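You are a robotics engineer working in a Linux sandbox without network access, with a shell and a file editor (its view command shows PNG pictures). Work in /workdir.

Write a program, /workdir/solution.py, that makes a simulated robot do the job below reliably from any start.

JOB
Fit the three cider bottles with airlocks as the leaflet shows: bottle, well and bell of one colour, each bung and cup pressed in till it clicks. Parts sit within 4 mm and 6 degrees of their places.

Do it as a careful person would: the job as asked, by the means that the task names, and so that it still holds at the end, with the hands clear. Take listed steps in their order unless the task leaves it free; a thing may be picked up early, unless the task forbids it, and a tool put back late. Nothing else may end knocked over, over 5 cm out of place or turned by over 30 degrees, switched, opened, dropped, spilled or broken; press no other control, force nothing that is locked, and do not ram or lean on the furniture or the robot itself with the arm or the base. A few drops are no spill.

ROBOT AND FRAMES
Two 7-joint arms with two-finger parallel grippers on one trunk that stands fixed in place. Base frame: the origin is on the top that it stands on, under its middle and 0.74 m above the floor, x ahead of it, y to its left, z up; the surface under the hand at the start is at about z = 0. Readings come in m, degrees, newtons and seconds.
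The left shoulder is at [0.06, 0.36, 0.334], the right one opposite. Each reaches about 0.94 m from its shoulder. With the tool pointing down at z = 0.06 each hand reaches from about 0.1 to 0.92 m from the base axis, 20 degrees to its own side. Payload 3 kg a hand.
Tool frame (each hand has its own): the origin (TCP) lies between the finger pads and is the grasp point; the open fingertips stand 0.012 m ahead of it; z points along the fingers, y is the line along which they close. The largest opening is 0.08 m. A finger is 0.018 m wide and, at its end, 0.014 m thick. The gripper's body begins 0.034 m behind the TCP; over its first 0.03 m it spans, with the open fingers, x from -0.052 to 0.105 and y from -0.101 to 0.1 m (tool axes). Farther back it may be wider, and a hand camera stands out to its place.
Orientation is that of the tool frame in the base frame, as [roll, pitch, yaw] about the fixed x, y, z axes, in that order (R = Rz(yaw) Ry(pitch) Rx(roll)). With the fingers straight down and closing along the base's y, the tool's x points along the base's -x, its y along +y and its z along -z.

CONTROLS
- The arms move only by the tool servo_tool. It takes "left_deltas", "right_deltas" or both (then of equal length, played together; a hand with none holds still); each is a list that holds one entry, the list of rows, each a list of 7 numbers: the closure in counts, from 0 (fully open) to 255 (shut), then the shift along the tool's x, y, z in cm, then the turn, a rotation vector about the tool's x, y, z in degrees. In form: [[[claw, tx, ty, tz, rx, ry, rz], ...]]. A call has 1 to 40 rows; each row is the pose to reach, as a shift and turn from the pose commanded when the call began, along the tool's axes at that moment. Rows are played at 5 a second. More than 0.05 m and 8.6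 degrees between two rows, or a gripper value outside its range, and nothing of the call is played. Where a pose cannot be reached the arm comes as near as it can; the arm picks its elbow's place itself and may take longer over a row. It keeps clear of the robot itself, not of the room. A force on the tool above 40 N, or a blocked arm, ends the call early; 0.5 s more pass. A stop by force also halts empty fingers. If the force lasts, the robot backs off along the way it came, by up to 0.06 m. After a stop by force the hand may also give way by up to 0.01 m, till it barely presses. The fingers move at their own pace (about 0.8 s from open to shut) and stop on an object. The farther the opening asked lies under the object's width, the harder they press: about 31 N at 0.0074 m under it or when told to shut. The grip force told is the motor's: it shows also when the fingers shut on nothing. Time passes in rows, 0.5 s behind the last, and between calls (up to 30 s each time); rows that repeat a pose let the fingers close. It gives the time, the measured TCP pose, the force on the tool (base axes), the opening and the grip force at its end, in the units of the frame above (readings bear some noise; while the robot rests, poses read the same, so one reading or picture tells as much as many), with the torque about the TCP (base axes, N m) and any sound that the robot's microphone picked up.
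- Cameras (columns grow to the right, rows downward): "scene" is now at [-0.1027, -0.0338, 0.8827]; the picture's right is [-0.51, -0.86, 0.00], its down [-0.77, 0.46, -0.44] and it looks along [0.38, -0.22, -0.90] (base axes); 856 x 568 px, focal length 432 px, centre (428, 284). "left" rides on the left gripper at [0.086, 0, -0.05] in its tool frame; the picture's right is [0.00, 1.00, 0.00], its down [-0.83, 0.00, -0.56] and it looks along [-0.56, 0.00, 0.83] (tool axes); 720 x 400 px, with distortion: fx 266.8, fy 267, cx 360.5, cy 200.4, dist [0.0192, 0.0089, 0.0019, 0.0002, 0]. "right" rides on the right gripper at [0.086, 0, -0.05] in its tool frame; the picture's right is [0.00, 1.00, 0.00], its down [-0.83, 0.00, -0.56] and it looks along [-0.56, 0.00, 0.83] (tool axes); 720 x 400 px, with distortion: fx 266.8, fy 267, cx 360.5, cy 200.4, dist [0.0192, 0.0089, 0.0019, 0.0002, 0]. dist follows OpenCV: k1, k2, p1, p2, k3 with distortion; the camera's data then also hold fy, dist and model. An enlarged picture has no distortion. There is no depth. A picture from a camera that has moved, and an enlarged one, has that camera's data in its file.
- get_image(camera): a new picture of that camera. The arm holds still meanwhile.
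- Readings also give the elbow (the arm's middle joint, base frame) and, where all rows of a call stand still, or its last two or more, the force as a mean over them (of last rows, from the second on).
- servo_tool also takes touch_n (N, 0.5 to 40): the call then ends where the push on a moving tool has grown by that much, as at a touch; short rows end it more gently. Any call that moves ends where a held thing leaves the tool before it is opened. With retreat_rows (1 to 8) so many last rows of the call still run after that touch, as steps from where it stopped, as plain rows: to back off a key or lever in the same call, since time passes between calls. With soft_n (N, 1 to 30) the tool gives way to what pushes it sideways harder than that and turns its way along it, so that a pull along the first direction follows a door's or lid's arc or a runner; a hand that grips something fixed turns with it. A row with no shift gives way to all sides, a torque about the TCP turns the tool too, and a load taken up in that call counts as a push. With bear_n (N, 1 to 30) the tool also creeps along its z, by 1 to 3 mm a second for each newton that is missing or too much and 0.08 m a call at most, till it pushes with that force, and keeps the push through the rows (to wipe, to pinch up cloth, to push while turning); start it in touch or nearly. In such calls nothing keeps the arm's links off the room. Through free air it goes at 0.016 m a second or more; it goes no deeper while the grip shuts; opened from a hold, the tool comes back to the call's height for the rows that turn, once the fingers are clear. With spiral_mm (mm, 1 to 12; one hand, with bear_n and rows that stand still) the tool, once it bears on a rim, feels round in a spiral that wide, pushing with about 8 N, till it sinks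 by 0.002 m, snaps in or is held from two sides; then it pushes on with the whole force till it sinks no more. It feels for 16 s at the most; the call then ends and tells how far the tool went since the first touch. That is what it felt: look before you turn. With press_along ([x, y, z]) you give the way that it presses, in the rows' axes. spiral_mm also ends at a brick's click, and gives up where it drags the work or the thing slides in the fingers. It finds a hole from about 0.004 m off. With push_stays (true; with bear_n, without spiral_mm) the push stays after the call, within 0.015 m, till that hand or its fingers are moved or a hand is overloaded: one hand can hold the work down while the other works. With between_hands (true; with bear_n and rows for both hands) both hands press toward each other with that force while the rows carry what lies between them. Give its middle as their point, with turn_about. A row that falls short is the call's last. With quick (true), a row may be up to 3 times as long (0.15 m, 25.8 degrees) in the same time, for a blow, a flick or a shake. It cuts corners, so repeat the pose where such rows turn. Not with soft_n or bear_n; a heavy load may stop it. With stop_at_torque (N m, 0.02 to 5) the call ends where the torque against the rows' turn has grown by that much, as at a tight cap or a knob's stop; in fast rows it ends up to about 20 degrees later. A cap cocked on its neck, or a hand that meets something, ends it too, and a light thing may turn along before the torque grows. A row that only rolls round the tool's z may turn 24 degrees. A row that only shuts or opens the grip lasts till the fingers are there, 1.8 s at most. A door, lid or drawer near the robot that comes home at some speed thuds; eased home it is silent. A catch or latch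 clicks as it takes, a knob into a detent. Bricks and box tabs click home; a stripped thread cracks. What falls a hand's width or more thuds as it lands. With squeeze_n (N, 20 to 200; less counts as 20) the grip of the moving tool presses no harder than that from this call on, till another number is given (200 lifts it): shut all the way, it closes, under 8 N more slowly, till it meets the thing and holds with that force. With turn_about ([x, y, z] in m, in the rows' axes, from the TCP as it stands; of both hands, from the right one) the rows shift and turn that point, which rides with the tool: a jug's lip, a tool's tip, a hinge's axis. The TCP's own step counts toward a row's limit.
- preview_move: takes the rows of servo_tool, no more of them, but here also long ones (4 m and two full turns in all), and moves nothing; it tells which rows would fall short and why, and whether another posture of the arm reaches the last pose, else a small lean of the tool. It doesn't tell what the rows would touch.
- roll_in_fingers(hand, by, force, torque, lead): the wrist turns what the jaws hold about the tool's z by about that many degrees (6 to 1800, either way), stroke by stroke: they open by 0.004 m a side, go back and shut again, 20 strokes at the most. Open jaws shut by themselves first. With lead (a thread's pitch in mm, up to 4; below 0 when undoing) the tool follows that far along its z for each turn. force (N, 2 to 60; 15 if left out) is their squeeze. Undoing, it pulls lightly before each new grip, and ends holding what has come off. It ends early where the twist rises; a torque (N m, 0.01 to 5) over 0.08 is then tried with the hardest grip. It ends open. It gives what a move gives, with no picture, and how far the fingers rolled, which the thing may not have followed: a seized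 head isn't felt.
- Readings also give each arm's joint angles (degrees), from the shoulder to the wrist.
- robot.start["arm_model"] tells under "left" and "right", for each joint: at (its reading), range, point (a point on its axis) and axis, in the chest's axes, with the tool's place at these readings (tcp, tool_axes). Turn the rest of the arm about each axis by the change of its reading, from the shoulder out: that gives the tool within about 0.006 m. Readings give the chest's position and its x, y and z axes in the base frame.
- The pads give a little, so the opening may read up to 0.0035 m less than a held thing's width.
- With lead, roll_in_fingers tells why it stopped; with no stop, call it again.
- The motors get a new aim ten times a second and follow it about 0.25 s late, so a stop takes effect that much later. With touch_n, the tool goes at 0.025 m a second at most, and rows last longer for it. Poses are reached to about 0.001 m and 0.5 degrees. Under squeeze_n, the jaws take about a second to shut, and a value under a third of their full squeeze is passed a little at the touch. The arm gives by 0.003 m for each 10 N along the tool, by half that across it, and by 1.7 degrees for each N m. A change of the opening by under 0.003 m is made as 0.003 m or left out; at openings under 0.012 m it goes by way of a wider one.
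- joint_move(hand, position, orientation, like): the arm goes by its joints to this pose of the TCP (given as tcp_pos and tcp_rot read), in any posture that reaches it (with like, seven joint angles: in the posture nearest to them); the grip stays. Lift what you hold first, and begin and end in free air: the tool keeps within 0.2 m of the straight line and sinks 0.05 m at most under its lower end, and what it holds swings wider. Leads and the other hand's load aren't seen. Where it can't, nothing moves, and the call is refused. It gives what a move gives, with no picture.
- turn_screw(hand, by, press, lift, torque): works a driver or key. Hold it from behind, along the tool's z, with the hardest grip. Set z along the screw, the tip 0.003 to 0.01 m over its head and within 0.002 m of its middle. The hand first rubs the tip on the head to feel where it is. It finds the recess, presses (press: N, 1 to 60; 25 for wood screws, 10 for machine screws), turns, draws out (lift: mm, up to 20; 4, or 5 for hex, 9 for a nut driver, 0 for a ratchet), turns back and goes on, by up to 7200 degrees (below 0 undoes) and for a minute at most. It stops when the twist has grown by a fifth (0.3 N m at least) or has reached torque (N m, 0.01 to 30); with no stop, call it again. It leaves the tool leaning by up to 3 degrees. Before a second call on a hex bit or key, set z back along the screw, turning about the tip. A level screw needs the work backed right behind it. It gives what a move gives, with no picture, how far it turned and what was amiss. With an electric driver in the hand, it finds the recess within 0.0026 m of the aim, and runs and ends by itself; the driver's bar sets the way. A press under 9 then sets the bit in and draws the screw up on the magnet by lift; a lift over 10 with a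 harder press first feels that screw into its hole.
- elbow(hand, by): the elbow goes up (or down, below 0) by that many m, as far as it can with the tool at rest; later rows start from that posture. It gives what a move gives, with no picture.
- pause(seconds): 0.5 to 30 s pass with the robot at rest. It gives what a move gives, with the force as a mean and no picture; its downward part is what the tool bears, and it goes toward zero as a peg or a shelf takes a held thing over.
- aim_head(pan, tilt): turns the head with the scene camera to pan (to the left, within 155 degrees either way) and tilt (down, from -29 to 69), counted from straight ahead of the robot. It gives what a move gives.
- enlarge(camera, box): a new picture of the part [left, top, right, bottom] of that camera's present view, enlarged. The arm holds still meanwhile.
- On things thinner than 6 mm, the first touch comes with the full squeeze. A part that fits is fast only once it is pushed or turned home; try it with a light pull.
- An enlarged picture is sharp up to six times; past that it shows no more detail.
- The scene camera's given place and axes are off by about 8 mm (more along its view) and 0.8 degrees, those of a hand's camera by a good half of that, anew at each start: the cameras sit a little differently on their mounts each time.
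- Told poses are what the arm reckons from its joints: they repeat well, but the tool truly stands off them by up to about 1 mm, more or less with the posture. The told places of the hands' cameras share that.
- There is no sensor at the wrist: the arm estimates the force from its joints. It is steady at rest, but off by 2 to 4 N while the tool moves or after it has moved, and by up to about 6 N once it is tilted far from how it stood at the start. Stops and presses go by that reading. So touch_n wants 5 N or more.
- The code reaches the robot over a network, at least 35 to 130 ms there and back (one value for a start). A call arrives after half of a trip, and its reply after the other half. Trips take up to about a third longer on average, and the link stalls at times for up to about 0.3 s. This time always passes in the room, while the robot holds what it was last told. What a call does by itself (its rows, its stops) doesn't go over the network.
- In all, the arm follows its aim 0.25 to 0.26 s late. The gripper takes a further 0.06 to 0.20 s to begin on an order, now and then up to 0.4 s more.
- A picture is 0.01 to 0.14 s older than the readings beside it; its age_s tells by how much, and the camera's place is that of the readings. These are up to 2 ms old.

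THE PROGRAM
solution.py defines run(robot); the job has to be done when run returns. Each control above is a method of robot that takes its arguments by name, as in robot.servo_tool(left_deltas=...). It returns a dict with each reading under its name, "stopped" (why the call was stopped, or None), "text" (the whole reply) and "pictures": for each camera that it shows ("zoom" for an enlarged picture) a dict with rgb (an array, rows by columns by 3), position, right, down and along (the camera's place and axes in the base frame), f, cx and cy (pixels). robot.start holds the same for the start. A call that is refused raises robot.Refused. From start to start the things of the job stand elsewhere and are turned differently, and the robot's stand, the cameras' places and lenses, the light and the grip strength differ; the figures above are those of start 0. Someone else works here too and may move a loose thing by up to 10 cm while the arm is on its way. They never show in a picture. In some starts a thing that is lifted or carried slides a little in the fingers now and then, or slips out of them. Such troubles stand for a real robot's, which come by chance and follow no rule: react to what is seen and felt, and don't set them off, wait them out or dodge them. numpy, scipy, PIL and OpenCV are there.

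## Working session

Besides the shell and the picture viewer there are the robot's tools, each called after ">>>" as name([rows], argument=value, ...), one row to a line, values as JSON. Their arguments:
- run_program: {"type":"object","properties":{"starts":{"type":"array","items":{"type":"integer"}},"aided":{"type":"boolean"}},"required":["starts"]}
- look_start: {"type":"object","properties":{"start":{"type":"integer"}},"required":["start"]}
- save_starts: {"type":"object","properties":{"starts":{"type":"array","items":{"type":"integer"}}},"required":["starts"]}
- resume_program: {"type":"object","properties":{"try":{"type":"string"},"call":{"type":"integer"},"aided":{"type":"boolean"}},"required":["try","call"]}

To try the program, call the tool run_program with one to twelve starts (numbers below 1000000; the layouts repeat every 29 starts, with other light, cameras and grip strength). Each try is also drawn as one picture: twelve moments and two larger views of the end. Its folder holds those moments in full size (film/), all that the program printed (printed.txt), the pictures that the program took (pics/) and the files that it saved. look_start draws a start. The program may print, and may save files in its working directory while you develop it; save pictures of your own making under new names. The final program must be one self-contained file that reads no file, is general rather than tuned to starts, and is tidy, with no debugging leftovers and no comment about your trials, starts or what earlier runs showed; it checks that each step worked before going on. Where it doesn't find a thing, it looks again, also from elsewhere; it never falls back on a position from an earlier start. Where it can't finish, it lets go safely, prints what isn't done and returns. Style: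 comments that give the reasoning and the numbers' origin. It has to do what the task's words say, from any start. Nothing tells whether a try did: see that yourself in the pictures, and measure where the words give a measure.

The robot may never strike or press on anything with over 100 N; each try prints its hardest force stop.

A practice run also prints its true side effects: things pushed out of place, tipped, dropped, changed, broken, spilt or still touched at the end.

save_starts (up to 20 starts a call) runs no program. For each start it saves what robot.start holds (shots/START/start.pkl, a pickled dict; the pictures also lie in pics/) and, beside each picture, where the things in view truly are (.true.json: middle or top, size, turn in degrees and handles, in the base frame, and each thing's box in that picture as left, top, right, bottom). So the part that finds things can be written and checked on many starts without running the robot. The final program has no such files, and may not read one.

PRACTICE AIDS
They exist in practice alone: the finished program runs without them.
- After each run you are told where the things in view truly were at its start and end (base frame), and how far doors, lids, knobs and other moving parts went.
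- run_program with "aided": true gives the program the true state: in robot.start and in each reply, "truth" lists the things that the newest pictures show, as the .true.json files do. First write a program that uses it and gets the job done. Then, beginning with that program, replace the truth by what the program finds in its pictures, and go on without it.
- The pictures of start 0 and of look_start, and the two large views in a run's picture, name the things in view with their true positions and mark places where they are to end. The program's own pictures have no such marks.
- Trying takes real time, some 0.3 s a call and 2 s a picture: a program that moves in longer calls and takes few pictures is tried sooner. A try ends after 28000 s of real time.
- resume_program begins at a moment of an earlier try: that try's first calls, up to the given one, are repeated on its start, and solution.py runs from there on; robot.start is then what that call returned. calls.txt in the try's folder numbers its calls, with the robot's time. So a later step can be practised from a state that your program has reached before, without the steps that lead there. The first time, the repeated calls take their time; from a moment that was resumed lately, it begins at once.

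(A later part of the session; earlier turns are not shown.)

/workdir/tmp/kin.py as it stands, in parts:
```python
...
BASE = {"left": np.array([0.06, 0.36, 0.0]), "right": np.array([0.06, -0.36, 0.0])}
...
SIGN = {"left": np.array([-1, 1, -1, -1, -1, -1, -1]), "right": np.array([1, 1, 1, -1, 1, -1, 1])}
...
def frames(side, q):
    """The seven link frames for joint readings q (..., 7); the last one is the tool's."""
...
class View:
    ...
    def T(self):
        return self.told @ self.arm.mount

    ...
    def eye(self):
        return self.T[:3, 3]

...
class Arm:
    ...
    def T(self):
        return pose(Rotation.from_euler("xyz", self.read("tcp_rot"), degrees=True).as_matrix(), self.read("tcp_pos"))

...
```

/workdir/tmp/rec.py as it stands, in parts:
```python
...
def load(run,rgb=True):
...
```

>>> run_program(starts=[116,117,118,119,120,121,122,123,124,125], aided=true)

```text
start 116: the program ran to its end; ended at 44 s after 46 calls; force stops 0; side effects: none; picture: runs/016_start116/film.png
truly, at the start (base frame, m): green cider bottle middle [0.29, -0.042, 0.084], turned -158.0 degrees; green airlock bell middle [0.275, -0.404, 0.044], turned 117.0 degrees; yellow cider bottle middle [0.063, -0.18, 0.084], turned 156.0 degrees; red cider bottle middle [0.094, -0.081, 0.084], turned -149.0 degrees; red airlock bell middle [0.203, -0.292, 0.028], turned 54.0 degrees; airlock cup middle [0.468, -0.294, 0.019], turned -16.0 degrees; rubber bung middle [0.305, -0.586, 0.031], turned 18.0 degrees; airlock cup middle [0.53, -0.773, 0.019], turned 153.0 degrees; rubber bung middle [0.304, -0.679, 0.031], turned -117.0 degrees; airlock cup middle [0.378, -0.509, 0.034], turned 73.0 degrees; airlock board middle [0.344, -0.587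, 0.016], turned -90.0 degrees; leaflet middle [0.58, -0.378, 0.133], turned -90.0 degrees
truly, at the end (base frame, m): green cider bottle middle [0.29, -0.042, 0.084], turned -158.0 degrees; green airlock bell middle [0.275, -0.404, 0.044], turned 117.0 degrees; yellow cider bottle middle [0.063, -0.18, 0.084], turned 156.0 degrees; red cider bottle middle [0.094, -0.081, 0.084], turned -149.0 degrees; red airlock bell middle [0.203, -0.292, 0.028], turned 54.0 degrees; airlock cup middle [0.468, -0.294, 0.019], turned -16.0 degrees; rubber bung middle [0.305, -0.586, 0.031], turned 18.0 degrees; airlock cup middle [0.53, -0.773, 0.019], turned 153.0 degrees; rubber bung middle [0.304, -0.679, 0.031], turned -117.0 degrees; airlock cup middle [0.378, -0.509, 0.034], turned 73.0 degrees
[ 0.2687 -0.2513  0.021 ] ('red', 'yellow', 'green')
NO VIEW left [ 0.2842 -0.3093  0.361 ] 75

start 117: the program crashed; ended at 9 s after 4 calls; force stops 0; side effects: none; picture: runs/016_start117/film.png
truly, at the start (base frame, m): green cider bottle middle [0.253, 0.358, 0.084], turned -2.0 degrees; green airlock bell middle [0.403, -0.113, 0.028], turned 174.0 degrees; yellow cider bottle middle [0.401, 0.441, 0.084], turned -63.0 degrees; yellow airlock bell middle [0.265, -0.06, 0.044], turned 130.0 degrees; red cider bottle middle [0.138, 0.183, 0.084], turned 158.0 degrees; red airlock bell middle [0.177, -0.172, 0.028], turned 123.0 degrees; rubber bung middle [0.38, -0.429, 0.016], turned 34.0 degrees; airlock cup middle [0.407, 0.157, 0.019], turned -153.0 degrees; rubber bung middle [0.34, 0.01, 0.016], turned -51.0 degrees; airlock cup middle [0.145, -0.087, 0.019], turned 111.0 degrees; rubber bung middle [0.174, -0.336, 0.016], turned -19.0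 degrees; airlock cup middle [0.163, -0.267, 0.019], turned -106.0 degrees; leaflet middle [0.602, 0.102, 0.133], turned -101.0 degrees
truly, at the end (base frame, m): green cider bottle middle [0.253, 0.358, 0.084], turned -2.0 degrees; green airlock bell middle [0.403, -0.113, 0.028], turned 174.0 degrees; yellow cider bottle middle [0.401, 0.441, 0.084], turned -63.0 degrees; yellow airlock bell middle [0.265, -0.06, 0.044], turned 130.0 degrees; red cider bottle middle [0.138, 0.183, 0.084], turned 158.0 degrees; red airlock bell middle [0.177, -0.172, 0.028], turned 123.0 degrees; airlock cup middle [0.407, 0.157, 0.019], turned -153.0 degrees; rubber bung middle [0.34, 0.01, 0.016], turned -51.0 degrees; airlock cup middle [0.145, -0.087, 0.019], turned 111.0 degrees; leaflet middle [0.602, 0.102, 0.133], turned -101.0 degrees
Traceback (most recent call last):
  File "solution.py", line 778, in run
    go('right', PARKED)
    ~~^^^^^^^^^^^^^^^^^
  File "solution.py", line 768, in go
    for g in scope(side).route(a.q, q, a.hand): a.swing(g)
                                                ~~~~~~~^^^
  File "solution.py", line 710, in swing
    raise Trouble(f"the {self.side} arm did not arrive as planned")
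<run_path>.Trouble: the right arm did not arrive as planned

start 118: the program crashed; ended at 8 s after 3 calls; force stops 0; side effects: none; picture: runs/016_start118/film.png
truly, at the start (base frame, m): green cider bottle middle [0.296, 0.676, 0.084], turned 22.0 degrees; green airlock bell middle [0.13, 0.129, 0.023], turned -177.0 degrees; yellow airlock bell middle [0.532, -0.032, 0.028], turned 87.0 degrees; red cider bottle middle [0.376, 0.486, 0.084], turned -172.0 degrees; red airlock bell middle [0.444, 0.098, 0.028], turned -59.0 degrees; rubber bung middle [0.17, -0.191, 0.016], turned -46.0 degrees; airlock cup middle [0.52, 0.035, 0.019], turned 65.0 degrees; rubber bung middle [0.156, 0.177, 0.016], turned 72.0 degrees; airlock cup middle [0.345, 0.156, 0.019], turned 93.0 degrees; rubber bung middle [0.515, -0.114, 0.016], turned -70.0 degrees; airlock cup middle [0.239, -0.1, 0.019], turned 95.0 degrees; leaflet middle [0.611, 0.287, 0.133], turned -86.0 degrees; airlock board middle [0.374, -0.045, 0.016], turned -86.0 degrees
truly, at the end (base frame, m): green cider bottle middle [0.296, 0.676, 0.084], turned 22.0 degrees; green airlock bell middle [0.13, 0.129, 0.023], turned -177.0 degrees; yellow airlock bell middle [0.532, -0.032, 0.028], turned 87.0 degrees; red cider bottle middle [0.376, 0.486, 0.084], turned -172.0 degrees; red airlock bell middle [0.444, 0.098, 0.028], turned -59.0 degrees; rubber bung middle [0.17, -0.191, 0.016], turned -46.0 degrees; airlock cup middle [0.52, 0.035, 0.019], turned 65.0 degrees; rubber bung middle [0.156, 0.177, 0.016], turned 72.0 degrees; airlock cup middle [0.345, 0.156, 0.019], turned 93.0 degrees; rubber bung middle [0.515, -0.114, 0.016], turned -70.0 degrees; airlock cup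 middle [0.239, -0.1, 0.019], turned 95.0 degrees; leaflet middle [0.611, 0.287, 0.133], turned -86.0 degrees
Traceback (most recent call last):
  File "solution.py", line 778, in run
    go('right', PARKED)
    ~~^^^^^^^^^^^^^^^^^
  File "solution.py", line 768, in go
    for g in scope(side).route(a.q, q, a.hand): a.swing(g)
                                                ~~~~~~~^^^
  File "solution.py", line 710, in swing
    raise Trouble(f"the {self.side} arm did not arrive as planned")
<run_path>.Trouble: the right arm did not arrive as planned

start 119: the program crashed; ended at 7 s after 3 calls; force stops 0; side effects: none; picture: runs/016_start119/film.png
truly, at the start (base frame, m): green cider bottle middle [0.339, 0.47, 0.084], turned -96.0 degrees; green airlock bell middle [0.376, -0.138, 0.043], turned 3.0 degrees; yellow cider bottle middle [0.232, 0.539, 0.084], turned 74.0 degrees; yellow airlock bell middle [0.342, 0.074, 0.028], turned 80.0 degrees; red cider bottle middle [0.4, 0.3, 0.084], turned -34.0 degrees; red airlock bell middle [0.319, -0.193, 0.043], turned 85.0 degrees; rubber bung middle [0.228, -0.185, 0.031], turned 148.0 degrees; airlock cup middle [0.376, -0.043, 0.034], turned -60.0 degrees; rubber bung middle [0.162, -0.002, 0.016], turned 115.0 degrees; airlock cup middle [0.138, -0.183, 0.019], turned 146.0 degrees; rubber bung middle [0.338, -0.321, 0.016], turned -56.0 degrees; airlock cup middle [0.317, -0.059, 0.034], turned 5.0 degrees; leaflet middle [0.615, 0.1, 0.133], turned -87.0 degrees; airlock board middle [0.284, -0.148, 0.016], turned -93.0 degrees
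truly, at the end (base frame, m): green cider bottle middle [0.339, 0.47, 0.084], turned -96.0 degrees; green airlock bell middle [0.376, -0.138, 0.043], turned 3.0 degrees; yellow cider bottle middle [0.232, 0.539, 0.084], turned 74.0 degrees; yellow airlock bell middle [0.342, 0.074, 0.028], turned 80.0 degrees; red cider bottle middle [0.4, 0.3, 0.084], turned -34.0 degrees; red airlock bell middle [0.319, -0.193, 0.043], turned 85.0 degrees; rubber bung middle [0.228, -0.185, 0.031], turned 148.0 degrees; airlock cup middle [0.376, -0.043, 0.034], turned -60.0 degrees; rubber bung middle [0.162, -0.002, 0.016], turned 115.0 degrees; airlock cup middle [0.138, -0.183, 0.019], turned 146.0 degrees; rubber bung middle [0.338, -0.321, 0.016], turned -56.0 degrees; airlock cup middle [0.317, -0.059, 0.034], turned 5.0 degrees; leaflet middle [0.615, 0.1, 0.133], turned -87.0 degrees
Traceback (most recent call last):
  File "solution.py", line 778, in run
    go('right', PARKED)
    ~~^^^^^^^^^^^^^^^^^
  File "solution.py", line 768, in go
    for g in scope(side).route(a.q, q, a.hand): a.swing(g)
                                                ~~~~~~~^^^
  File "solution.py", line 710, in swing
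    raise Trouble(f"the {self.side} arm did not arrive as planned")
<run_path>.Trouble: the right arm did not arrive as planned

start 120: the program crashed; ended at 6 s after 2 calls; force stops 0; side effects: none; picture: runs/016_start120/film.png
truly, at the start (base frame, m): green cider bottle middle [0.033, 0.182, 0.084], turned -14.0 degrees; green airlock bell middle [0.414, -0.24, 0.028], turned 0.0 degrees; yellow cider bottle middle [0.414, 0.043, 0.084], turned -113.0 degrees; yellow airlock bell middle [0.433, -0.084, 0.028], turned 21.0 degrees; red cider bottle middle [0.445, 0.209, 0.084], turned -63.0 degrees; red airlock bell middle [0.37, -0.571, 0.028], turned 36.0 degrees; rubber bung middle [0.348, -0.135, 0.013], turned -34.0 degrees; airlock cup middle [0.5, -0.55, 0.019], turned -158.0 degrees; rubber bung middle [0.221, -0.34, 0.027], turned -77.0 degrees; airlock cup middle [0.179, -0.249, 0.019], turned -119.0 degrees; rubber bung middle [0.195, -0.338, 0.014], turned 148.0 degrees; airlock cup middle [0.297, -0.298, 0.019], turned -94.0 degrees; leaflet middle [0.608, -0.071, 0.133], turned -83.0 degrees; airlock board middle [0.344, -0.441, 0.016], turned -92.0 degrees
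truly, at the end (base frame, m): green cider bottle middle [0.033, 0.182, 0.084], turned -14.0 degrees; green airlock bell middle [0.414, -0.24, 0.028], turned 0.0 degrees; yellow cider bottle middle [0.414, 0.043, 0.084], turned -113.0 degrees; yellow airlock bell middle [0.433, -0.084, 0.028], turned 21.0 degrees; red cider bottle middle [0.445, 0.209, 0.084], turned -63.0 degrees; rubber bung middle [0.348, -0.135, 0.013], turned -34.0 degrees; airlock cup middle [0.5, -0.55, 0.019], turned -158.0 degrees; leaflet middle [0.608, -0.071, 0.133], turned -83.0 degrees
Traceback (most recent call last):
  File "solution.py", line 778, in run
    go('right', PARKED)
    ~~^^^^^^^^^^^^^^^^^
  File "solution.py", line 768, in go
    for g in scope(side).route(a.q, q, a.hand): a.swing(g)
                                                ~~~~~~~^^^
  File "solution.py", line 710, in swing
    raise Trouble(f"the {self.side} arm did not arrive as planned")
<run_path>.Trouble: the right arm did not arrive as planned

start 121: the program ran to its end; ended at 43 s after 45 calls; force stops 0; side effects: none; picture: runs/016_start121/film.png
truly, at the start (base frame, m): green cider bottle middle [0.165, 0.045, 0.084], turned 23.0 degrees; green airlock bell middle [0.432, -0.464, 0.028], turned 89.0 degrees; yellow cider bottle middle [0.409, 0.005, 0.084], turned 179.0 degrees; yellow airlock bell middle [0.294, -0.513, 0.043], turned -7.0 degrees; red cider bottle middle [0.429, 0.134, 0.084], turned 31.0 degrees; red airlock bell middle [0.466, -0.668, 0.043], turned -38.0 degrees; rubber bung middle [0.35, -0.365, 0.013], turned 71.0 degrees; rubber bung middle [0.257, -0.245, 0.032], turned 41.0 degrees; airlock cup middle [0.461, -0.54, 0.034], turned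 63.0 degrees; rubber bung middle [0.43, -0.366, 0.016], turned 166.0 degrees; leaflet middle [0.62, -0.197, 0.133], turned -80.0 degrees; airlock board middle [0.357, -0.605, 0.016], turned -84.0 degrees
truly, at the end (base frame, m): green cider bottle middle [0.165, 0.045, 0.084], turned 23.0 degrees; green airlock bell middle [0.432, -0.464, 0.028], turned 89.0 degrees; yellow cider bottle middle [0.409, 0.005, 0.084], turned 179.0 degrees; yellow airlock bell middle [0.294, -0.513, 0.043], turned -7.0 degrees; red cider bottle middle [0.429, 0.134, 0.084], turned 31.0 degrees; red airlock bell middle [0.466, -0.668, 0.043], turned -38.0 degrees; rubber bung middle [0.35, -0.365, 0.013], turned 71.0 degrees; rubber bung middle [0.257, -0.245, 0.032], turned 41.0 degrees; airlock cup middle [0.461, -0.54, 0.034], turned 63.0 degrees; rubber bung middle [0.43, -0.366, 0.016], turned 166.0 degrees; airlock cup middle [0.173, -0.455, 0.019], turned -100.0 degrees
[ 0.27   -0.2467  0.021 ] ('red', 'yellow', 'green')
NO VIEW left [ 0.2855 -0.3046  0.361 ] 75

start 122: the program crashed; ended at 38 s after 32 calls; force stops 0; side effects: none; picture: runs/016_start122/film.png
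truly, at the start (base frame, m): green cider bottle middle [0.085, 0.219, 0.084], turned -19.0 degrees; green airlock bell middle [0.166, -0.273, 0.028], turned 54.0 degrees; yellow cider bottle middle [0.331, 0.243, 0.084], turned -55.0 degrees; yellow airlock bell middle [0.384, -0.547, 0.043], turned 173.0 degrees; red cider bottle middle [0.137, -0.049, 0.084], turned 164.0 degrees; rubber bung middle [0.224, -0.099, 0.032], turned 58.0 degrees; airlock cup middle [0.272, -0.425, 0.034], turned 143.0 degrees; rubber bung middle [0.449, -0.507, 0.031], turned -169.0 degrees; airlock cup middle [0.36, -0.631, 0.019], turned 10.0 degrees; rubber bung middle [0.42, -0.603, 0.016], turned -85.0 degrees; airlock cup middle [0.443, -0.216, 0.019], turned -156.0 degrees; leaflet middle [0.583, -0.098, 0.133], turned -91.0 degrees; airlock board middle [0.333, -0.453, 0.016], turned -85.0 degrees
truly, at the end (base frame, m): green cider bottle middle [0.085, 0.219, 0.084], turned -19.0 degrees; green airlock bell middle [0.166, -0.273, 0.028], turned 54.0 degrees; yellow cider bottle middle [0.331, 0.243, 0.084], turned -55.0 degrees; yellow airlock bell middle [0.384, -0.547, 0.043], turned 173.0 degrees; red cider bottle middle [0.137, -0.049, 0.084], turned 164.0 degrees; rubber bung middle [0.224, -0.099, 0.032], turned 58.0 degrees; airlock cup middle [0.272, -0.425, 0.034], turned 143.0 degrees; rubber bung middle [0.449, -0.507, 0.031], turned -169.0 degrees; airlock cup middle [0.36, -0.631, 0.019], turned 10.0 degrees; rubber bung middle [0.42, -0.603, 0.016], turned -85.0 degrees; airlock cup middle [0.443, -0.216, 0.019], turned -156.0 degrees
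[ 0.272  -0.1493  0.021 ] ('red', 'yellow', 'green')
Traceback (most recent call last):
  File "solution.py", line 782, in run
    if a is Rt: go('left', PARKED)
                ~~^^^^^^^^^^^^^^^^
  File "solution.py", line 768, in go
    for g in scope(side).route(a.q, q, a.hand): a.swing(g)
                                                ~~~~~~~^^^
  File "solution.py", line 710, in swing
    raise Trouble(f"the {self.side} arm did not arrive as planned")
<run_path>.Trouble: the left arm did not arrive as planned

start 123: the program crashed; ended at 6 s after 3 calls; force stops 0; side effects: none; picture: runs/016_start123/film.png
truly, at the start (base frame, m): green cider bottle middle [0.437, 0.311, 0.084], turned -153.0 degrees; green airlock bell middle [0.169, -0.269, 0.028], turned -3.0 degrees; yellow cider bottle middle [0.393, 0.197, 0.084], turned 144.0 degrees; yellow airlock bell middle [0.294, -0.048, 0.044], turned 177.0 degrees; red cider bottle middle [0.223, 0.307, 0.084], turned -14.0 degrees; rubber bung middle [0.365, -0.49, 0.016], turned 179.0 degrees; airlock cup middle [0.492, -0.371, 0.019], turned 38.0 degrees; rubber bung middle [0.188, -0.202, 0.016], turned -2.0 degrees; airlock cup middle [0.397, 0.015, 0.019], turned -94.0 degrees; rubber bung middle [0.429, -0.168, 0.016], turned -60.0 degrees; airlock cup middle [0.272, -0.227, 0.034], turned 169.0 degrees; leaflet middle [0.603, -0.055, 0.133], turned -95.0 degrees; airlock board middle [0.32, -0.315, 0.016], turned -90.0 degrees
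truly, at the end (base frame, m): green cider bottle middle [0.437, 0.311, 0.084], turned -153.0 degrees; green airlock bell middle [0.169, -0.269, 0.028], turned -3.0 degrees; yellow cider bottle middle [0.393, 0.197, 0.084], turned 144.0 degrees; yellow airlock bell middle [0.294, -0.048, 0.044], turned 177.0 degrees; red cider bottle middle [0.223, 0.307, 0.084], turned -14.0 degrees; rubber bung middle [0.365, -0.49, 0.016], turned 179.0 degrees; airlock cup middle [0.492, -0.371, 0.019], turned 38.0 degrees; rubber bung middle [0.188, -0.202, 0.016], turned -2.0 degrees; airlock cup middle [0.397, 0.015, 0.019], turned -94.0 degrees; rubber bung middle [0.429, -0.168, 0.016], turned -60.0 degrees; airlock cup middle [0.272, -0.227, 0.034], turned 169.0 degrees; leaflet middle [0.603, -0.055, 0.133], turned -95.0 degrees
Traceback (most recent call last):
  File "solution.py", line 778, in run
    go('right', PARKED)
    ~~^^^^^^^^^^^^^^^^^
  File "solution.py", line 768, in go
    for g in scope(side).route(a.q, q, a.hand): a.swing(g)
                                                ~~~~~~~^^^
  File "solution.py", line 710, in swing
    raise Trouble(f"the {self.side} arm did not arrive as planned")
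<run_path>.Trouble: the right arm did not arrive as planned

start 124: the program crashed; ended at 39 s after 31 calls; force stops 0; side effects: none; picture: runs/016_start124/film.png
truly, at the start (base frame, m): green cider bottle middle [0.222, 0.256, 0.084], turned 172.0 degrees; green airlock bell middle [0.382, -0.469, 0.043], turned 37.0 degrees; yellow cider bottle middle [0.13, 0.055, 0.084], turned 98.0 degrees; yellow airlock bell middle [0.254, -0.283, 0.028], turned 117.0 degrees; red cider bottle middle [0.121, -0.115, 0.084], turned -108.0 degrees; rubber bung middle [0.414, -0.107, 0.016], turned -54.0 degrees; airlock cup middle [0.178, -0.27, 0.019], turned -110.0 degrees; rubber bung middle [0.331, -0.569, 0.016], turned -85.0 degrees; rubber bung middle [0.377, -0.255, 0.016], turned 170.0 degrees; airlock cup middle [0.382, -0.174, 0.019], turned 22.0 degrees; leaflet middle [0.571, -0.063, 0.133], turned -87.0 degrees; airlock board middle [0.32, -0.415, 0.016], turned -90.0 degrees
truly, at the end (base frame, m): green cider bottle middle [0.222, 0.256, 0.084], turned 172.0 degrees; green airlock bell middle [0.382, -0.469, 0.043], turned 37.0 degrees; yellow cider bottle middle [0.13, 0.055, 0.084], turned 98.0 degrees; yellow airlock bell middle [0.254, -0.283, 0.028], turned 117.0 degrees; red cider bottle middle [0.121, -0.115, 0.084], turned -108.0 degrees; rubber bung middle [0.414, -0.107, 0.016], turned -54.0 degrees; airlock cup middle [0.178, -0.27, 0.019], turned -110.0 degrees; rubber bung middle [0.331, -0.569, 0.016], turned -85.0 degrees; airlock cup middle [0.258, -0.462, 0.034], turned -116.0 degrees; rubber bung middle [0.377, -0.255, 0.016], turned 170.0 degrees; airlock cup middle [0.382, -0.174, 0.019], turned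 22.0 degrees
[ 0.2727 -0.102   0.021 ] ('red', 'yellow', 'green')
Traceback (most recent call last):
  File "solution.py", line 782, in run
    if a is Rt: go('left', PARKED)
                ~~^^^^^^^^^^^^^^^^
  File "solution.py", line 768, in go
    for g in scope(side).route(a.q, q, a.hand): a.swing(g)
                                                ~~~~~~~^^^
  File "solution.py", line 710, in swing
    raise Trouble(f"the {self.side} arm did not arrive as planned")
<run_path>.Trouble: the left arm did not arrive as planned

start 125: the program crashed; ended at 6 s after 3 calls; force stops 0; side effects: none; picture: runs/016_start125/film.png
truly, at the start (base frame, m): green cider bottle middle [0.347, 0.322, 0.084], turned 44.0 degrees; green airlock bell middle [0.141, -0.209, 0.028], turned -153.0 degrees; yellow cider bottle middle [0.441, 0.496, 0.084], turned -178.0 degrees; yellow airlock bell middle [0.256, -0.276, 0.028], turned 152.0 degrees; red cider bottle middle [0.257, 0.583, 0.084], turned -138.0 degrees; red airlock bell middle [0.431, -0.194, 0.028], turned -41.0 degrees; rubber bung middle [0.268, 0.068, 0.032], turned -32.0 degrees; airlock cup middle [0.24, -0.042, 0.034], turned -31.0 degrees; rubber bung middle [0.368, -0.235, 0.016], turned -173.0 degrees; airlock cup middle [0.408, 0.176, 0.019], turned 92.0 degrees; rubber bung middle [0.348, 0.051, 0.016], turned -178.0 degrees; airlock cup middle [0.177, -0.136, 0.034], turned 134.0 degrees; leaflet middle [0.538, 0.175, 0.133], turned -96.0 degrees; airlock board middle [0.282, -0.105, 0.016], turned -88.0 degrees
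truly, at the end (base frame, m): green cider bottle middle [0.347, 0.322, 0.084], turned 44.0 degrees; green airlock bell middle [0.141, -0.209, 0.028], turned -153.0 degrees; yellow cider bottle middle [0.441, 0.496, 0.084], turned -178.0 degrees; yellow airlock bell middle [0.256, -0.276, 0.028], turned 152.0 degrees; red cider bottle middle [0.257, 0.583, 0.084], turned -138.0 degrees; red airlock bell middle [0.431, -0.194, 0.028], turned -41.0 degrees; rubber bung middle [0.268, 0.068, 0.032], turned -32.0 degrees; airlock cup middle [0.24, -0.042, 0.034], turned -31.0 degrees; rubber bung middle [0.368, -0.235, 0.016], turned -173.0 degrees; airlock cup middle [0.408, 0.176, 0.019], turned 92.0 degrees; rubber bung middle [0.348, 0.051, 0.016], turned -178.0 degrees; airlock cup middle [0.177, -0.136, 0.034], turned 134.0 degrees; leaflet middle [0.538, 0.175, 0.133], turned -96.0 degrees
Traceback (most recent call last):
  File "solution.py", line 778, in run
    go('right', PARKED)
    ~~^^^^^^^^^^^^^^^^^
  File "solution.py", line 768, in go
    for g in scope(side).route(a.q, q, a.hand): a.swing(g)
                                                ~~~~~~~^^^
  File "solution.py", line 710, in swing
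    raise Trouble(f"the {self.side} arm did not arrive as planned")
<run_path>.Trouble: the right arm did not arrive as planned
```

```bash
cd /workdir; python3 - <<'E'
import sys; sys.path.insert(0,'/workdir/tmp')
import kin as K, rec, numpy as np,time
np.set_printoptions(precision=1,suppress=True,linewidth=200)
for s in range(116,126):
    L=rec.load(f'runs/016_start{s}',False); R=dict(L[0][2])
    for n,(name,k,r) in enumerate(L):
        if name=='joint_move':
            h=k['hand']; q0=np.array(R[h+'_joint angles']); q=np.array(k['like'])
            bad=not isinstance(r,dict) or abs(np.array(r[h+'_joint angles'])-q).max()>20
            if bad: print(s,n,h,'from',q0,'ask',q,'got',np.array(r[h+'_joint angles']) if isinstance(r,dict) else r,'tcp',K.frames(h,q0)[6,:3,3]*100,K.frames(h,q)[6,:3,3]*100,'dt',isinstance(r,dict) and round(r['t']-R['t'],1))
            if isinstance(r,dict): R.update(r)
E
```

```text
117 4 right from [ -0.1 -41.    0.1 100.4   0.1  68.   -0.1] ask [  0. -60.   0. 100.   0.  70.   0.] got [-69.6 -58.5  -2.8  95.4  61.8  96.9 -35.7] tcp [ 42.1 -35.9  83.7] [ 23.6 -36.   92.3] dt 3.6
118 3 right from [ 11.5 -36.9   1.8 102.4   0.1  67.6  13.5] ask [  0. -60.   0. 100.   0.  70.   0.] got [117.8 -54.4   7.7  93.8 -98.7 130.5  40.6] tcp [ 45.1 -26.1  79.3] [ 23.6 -36.   92.3] dt 4.5
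119 3 right from [  8.5 -38.1   1.9 103.7   0.2  67.7  10.5] ask [  0. -60.   0. 100.   0.  70.   0.] got [ 89.4 -57.4   5.   94.5 -76.5 110.2  40.1] tcp [ 44.9 -28.1  78.9] [ 23.6 -36.   92.3] dt 3.1
120 2 right from [  1.5 -40.1  -0.1 123.   -0.4  62.1   1.3] ask [  0. -60.   0. 100.   0.  70.   0.] got [-69.6 -58.5  -2.8  95.3  61.7  96.9 -35.4] tcp [ 48.1 -35.1  63.9] [ 23.6 -36.   92.3] dt 3.5
122 32 left from [ 12.5 -37.    3.5  88.5  -2.7  79.5  -0.4] ask [  0. -60.   0. 100.   0.  70.   0.] got [117.9 -54.4   7.8  93.7 -98.6 130.7  40.4] tcp [38.4 26.  87. ] [23.6 36.  92.3] dt 4.5
123 3 right from [  0.2 -41.4   0.1 112.   -0.1  62.7   0.2] ask [  0. -60.   0. 100.   0.  70.   0.] got [ 52.3 -59.1   1.2  96.6 -48.3  86.6  29.6] tcp [ 45.9 -35.8  75.3] [ 23.6 -36.   92.3] dt 3.0
124 31 left from [ 11.4 -40.1   3.1  93.8  -1.8  77.3  -0.6] ask [  0. -60.   0. 100.   0.  70.   0.] got [ 89.1 -57.3   4.9  94.4 -76.3 110.   39.7] tcp [38.2 26.8 85.3] [23.6 36.  92.3] dt 3.7
125 3 right from [ 10.4 -41.2   1.8 106.6   0.6  67.7  11.9] ask [  0. -60.   0. 100.   0.  70.   0.] got [-61.4 -58.7  -1.9  95.7  55.5  92.  -33. ] tcp [ 43.  -27.2  78.4] [ 23.6 -36.   92.3] dt 2.8
```

```bash
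cd /workdir; cat > tmp/t10.py <<'E'
import sys; sys.path.insert(0,'/workdir/tmp')
import kin as K, rec, numpy as np,pickle,glob
from kin import Rotation
np.set_printoptions(precision=1,suppress=True,linewidth=200)
D=[]
for q0,q,g,dt,ex in pickle.load(open('runs/013_start28/log.pkl','rb')): D.append(('right',q0,q,g))
for run in glob.glob('runs/01[56]*'):
    L=rec.load(run,False); R=dict(L[0][2])
    for n,(name,k,r) in enumerate(L):
        if name=='joint_move':
            h=k['hand']; D.append((h,np.array(R[h+'_joint angles']),np.array(k['like']),np.array(r[h+'_joint angles']) if isinstance(r,dict) else None))
            if isinstance(r,dict): R.update(r)
def jac(side,q):
    F=K.frames(side,q); z=F[:,:3,2]*K.SIGN[side][:,None]; return np.r_[np.cross(z,F[6,:3,3]-F[:,:3,3]).T,z.T]
rows=[]
for h,q0,q,g in D:
    bad=g is None or abs(g-q).max()>20
    A,B=K.frames(h,q0)[6],K.frames(h,q)[6]
    d=B[:3,3]-A[:3,3]; w=Rotation.from_matrix(B[:3,:3]@A[:3,:3].T).as_rotvec()
    U,S,Vt=np.linalg.svd(jac(h,q))
    # min-norm continuation
    x=q0.copy()
    for i in range(60):
        C=K.frames(h,x)[6]; e=np.r_[B[:3,3]-C[:3,3],Rotation.from_matrix(B[:3,:3]@C[:3,:3].T).as_rotvec()]; J=jac(h,x)
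        s=J.T@np.linalg.solve(J@J.T+1e-3*np.eye(6),e); x+=np.degrees(s*min(1,0.2/abs(s).max()))
    rows.append((bad,np.linalg.norm(d),np.degrees(np.linalg.norm(w)),S[-1],B[2,3],np.linalg.norm(B[:3,3]-K.BASE[h]-[0,0,.334]),abs(x-q).max(),abs(x-g).max() if g is not None else -1,abs(q-g).max() if g is not None else -1,B[2,2],d[2]))
rows=np.array(rows); np.set_printoptions(precision=3)
print(len(rows)); print('bad,dist,rot,smin,z,reach,mn-like,mn-got,like-got,zz,dz'); print(rows[rows[:,0]==1])
ok=rows[rows[:,0]==0]; print('ok high'); print(ok[np.argsort(-ok[:,4])][:14]); print('ok far'); print(ok[np.argsort(-ok[:,1])][:6]); print('nullspace'); print(ok[np.argsort(-ok[:,6])][:10])
E
python3 tmp/t10.py
```

```text
211
bad,dist,rot,smin,z,reach,mn-like,mn-got,like-got,zz,dz
[[  1.      0.455  86.383   0.041   0.675   0.93   13.551  -1.     -1.     -0.003   0.29 ]
 [  1.      0.144 114.348   0.155   0.746   0.731  34.766   0.787  33.979  -0.234   0.142]
 [  1.      0.143  97.468   0.074   0.673   0.491 174.775  -1.     -1.     -0.331   0.119]
 [  1.      0.183  37.781   0.097   0.811   0.767  36.307  -1.     -1.     -0.458  -0.032]
 [  1.      0.204  17.4     0.166   0.923   0.614   0.113  69.487  69.6    -0.342   0.085]
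 [  1.      0.186  24.649   0.166   0.923   0.614   5.956  83.144  89.1    -0.342   0.07 ]
 [  1.      0.28   23.3     0.166   0.923   0.614   0.169  52.131  52.3    -0.342   0.169]
 [  1.      0.254  25.489   0.166   0.923   0.614   7.733  69.133  61.4    -0.342   0.139]
 [  1.      0.187  25.053   0.166   0.923   0.614   7.022 110.878 117.9    -0.342   0.052]
 [  1.      0.27   25.847   0.166   0.923   0.614   8.823 108.977 117.8    -0.342   0.129]
 [  1.      0.263  24.893   0.166   0.923   0.614   6.565  82.835  89.4    -0.342   0.133]
 [  1.      0.375  35.005   0.166   0.923   0.614   1.17   70.77   69.6    -0.342   0.283]]
ok high
[[ 0.     0.076 61.12   0.132  1.042  0.796 33.603 33.667  0.265  0.036  0.075]
 [ 0.     0.676 66.034  0.062  1.017  0.827 18.404  7.895 10.509 -0.119  0.595]
 [ 0.     0.252 38.869  0.078  1.012  0.771 11.824 10.063  1.761 -0.363  0.12 ]
 [ 0.     0.089 13.295  0.125  1.006  0.807  0.441  0.217  0.657 -0.036 -0.035]
 [ 0.     0.306 34.313  0.102  1.     0.78  16.73  15.788  0.948 -0.091  0.201]
 [ 0.     0.329 68.006  0.07   0.993  0.808 84.41  77.302  7.108  0.099  0.12 ]
 [ 0.     0.118 31.124  0.036  0.969  0.76  14.903 11.512  3.391 -0.071  0.055]
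 [ 0.     0.192 70.815  0.126  0.967  0.725 16.246 15.498  0.747 -0.384  0.122]
 [ 0.     0.11  15.216  0.007  0.951  0.749  4.881  4.46   3.959 -0.613  0.078]
 [ 0.     0.089 18.095  0.092  0.939  0.805  8.539  0.15   8.473  0.09  -0.054]
 [ 0.     0.227 23.884  0.166  0.923  0.614  1.695  1.695  0.1   -0.342  0.182]
 [ 0.     0.263 24.803  0.166  0.923  0.614  6.125  6.125  0.2   -0.342  0.18 ]
 [ 0.     0.234 24.664  0.166  0.923  0.614  5.511  5.411  0.2   -0.342  0.179]
 [ 0.     0.264 36.683  0.166  0.923  0.614  1.847  1.547  0.3   -0.342  0.218]]
ok far
[[  0.      0.697  84.613   0.028   0.74    0.858  41.131  37.386   3.745  -0.588  -0.158]
 [  0.      0.676  66.034   0.062   1.017   0.827  18.404   7.895  10.509  -0.119   0.595]
 [  0.      0.676  78.261   0.139   0.66    0.622  33.596  32.807   0.948  -0.256  -0.069]
 [  0.      0.615  63.838   0.007   0.873   0.736   6.126   3.957   7.743  -0.718   0.414]
 [  0.      0.588 109.552   0.104   0.492   0.562   4.116   3.288   0.829  -0.905  -0.52 ]
 [  0.      0.586 100.339   0.113   0.386   0.7     8.886   6.562   2.325  -0.971  -0.15 ]]
nullspace
[[  0.      0.329  68.006   0.07    0.993   0.808  84.41   77.302   7.108   0.099   0.12 ]
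 [  0.      0.474 114.502   0.066   0.688   0.536  65.617  62.91    3.354  -0.405   0.235]
 [  0.      0.296  48.705   0.112   0.823   0.691  59.634  58.156   1.833  -0.637   0.084]
 [  0.      0.192  65.952   0.08    0.463   0.372  43.527  42.646   1.665  -0.026  -0.129]
 [  0.      0.697  84.613   0.028   0.74    0.858  41.131  37.386   3.745  -0.588  -0.158]
 [  0.      0.506 115.246   0.001   0.831   0.615  38.698  30.08    8.619  -0.923   0.339]
 [  0.      0.198  77.802   0.013   0.844   0.708  38.464  33.18    5.283  -0.844   0.15 ]
 [  0.      0.179  44.386   0.044   0.798   0.596  36.288  34.484   1.805  -0.669  -0.171]
 [  0.      0.233  33.917   0.097   0.604   0.666  33.942  29.627   4.316  -0.607  -0.138]
 [  0.      0.076  61.12    0.132   1.042   0.796  33.603  33.667   0.265   0.036   0.075]]
```

```bash
cd /workdir; ls; ls src tmp runs; wc -l src/*
```

```text
pics
runs
shots
solution.py
src
start0
tmp
runs:
002_start1
004_start1
005_start1
006_start1
007_start1
008_start1
009_start1
010_start1
011_start1
012_start28
012_start5
013_start28
014_start28
015_start0
015_start2
016_start116
016_start117
016_start118
016_start119
016_start120
016_start121
016_start122
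016_start123
016_start124
016_start125

src:
a_head.py
b_kin.py
c_things.py
d_plan.py
dev_rec.py
e_vision.py
f_robot.py
p1.py
p2.py
p3.py
p4.py
p5.py
p6.py
p7.py
p8.py
p9.py
probe_util.py

tmp:
kin.py
m.jpg
m1.jpg
m2.jpg
mont.py
rec.py
show.py
t1.py
t10.py
t2.py
t3.py
t4.py
t5.py
t6.py
t7.py
t8.py
t9.py
   47 src/a_head.py
   66 src/b_kin.py
  225 src/c_things.py
  166 src/d_plan.py
   22 src/dev_rec.py
  121 src/e_vision.py
  111 src/f_robot.py
   16 src/p1.py
   40 src/p2.py
   70 src/p3.py
    7 src/p4.py
   20 src/p5.py
   17 src/p6.py
   20 src/p7.py
   22 src/p8.py
   32 src/p9.py
   62 src/probe_util.py
 1064 total
```

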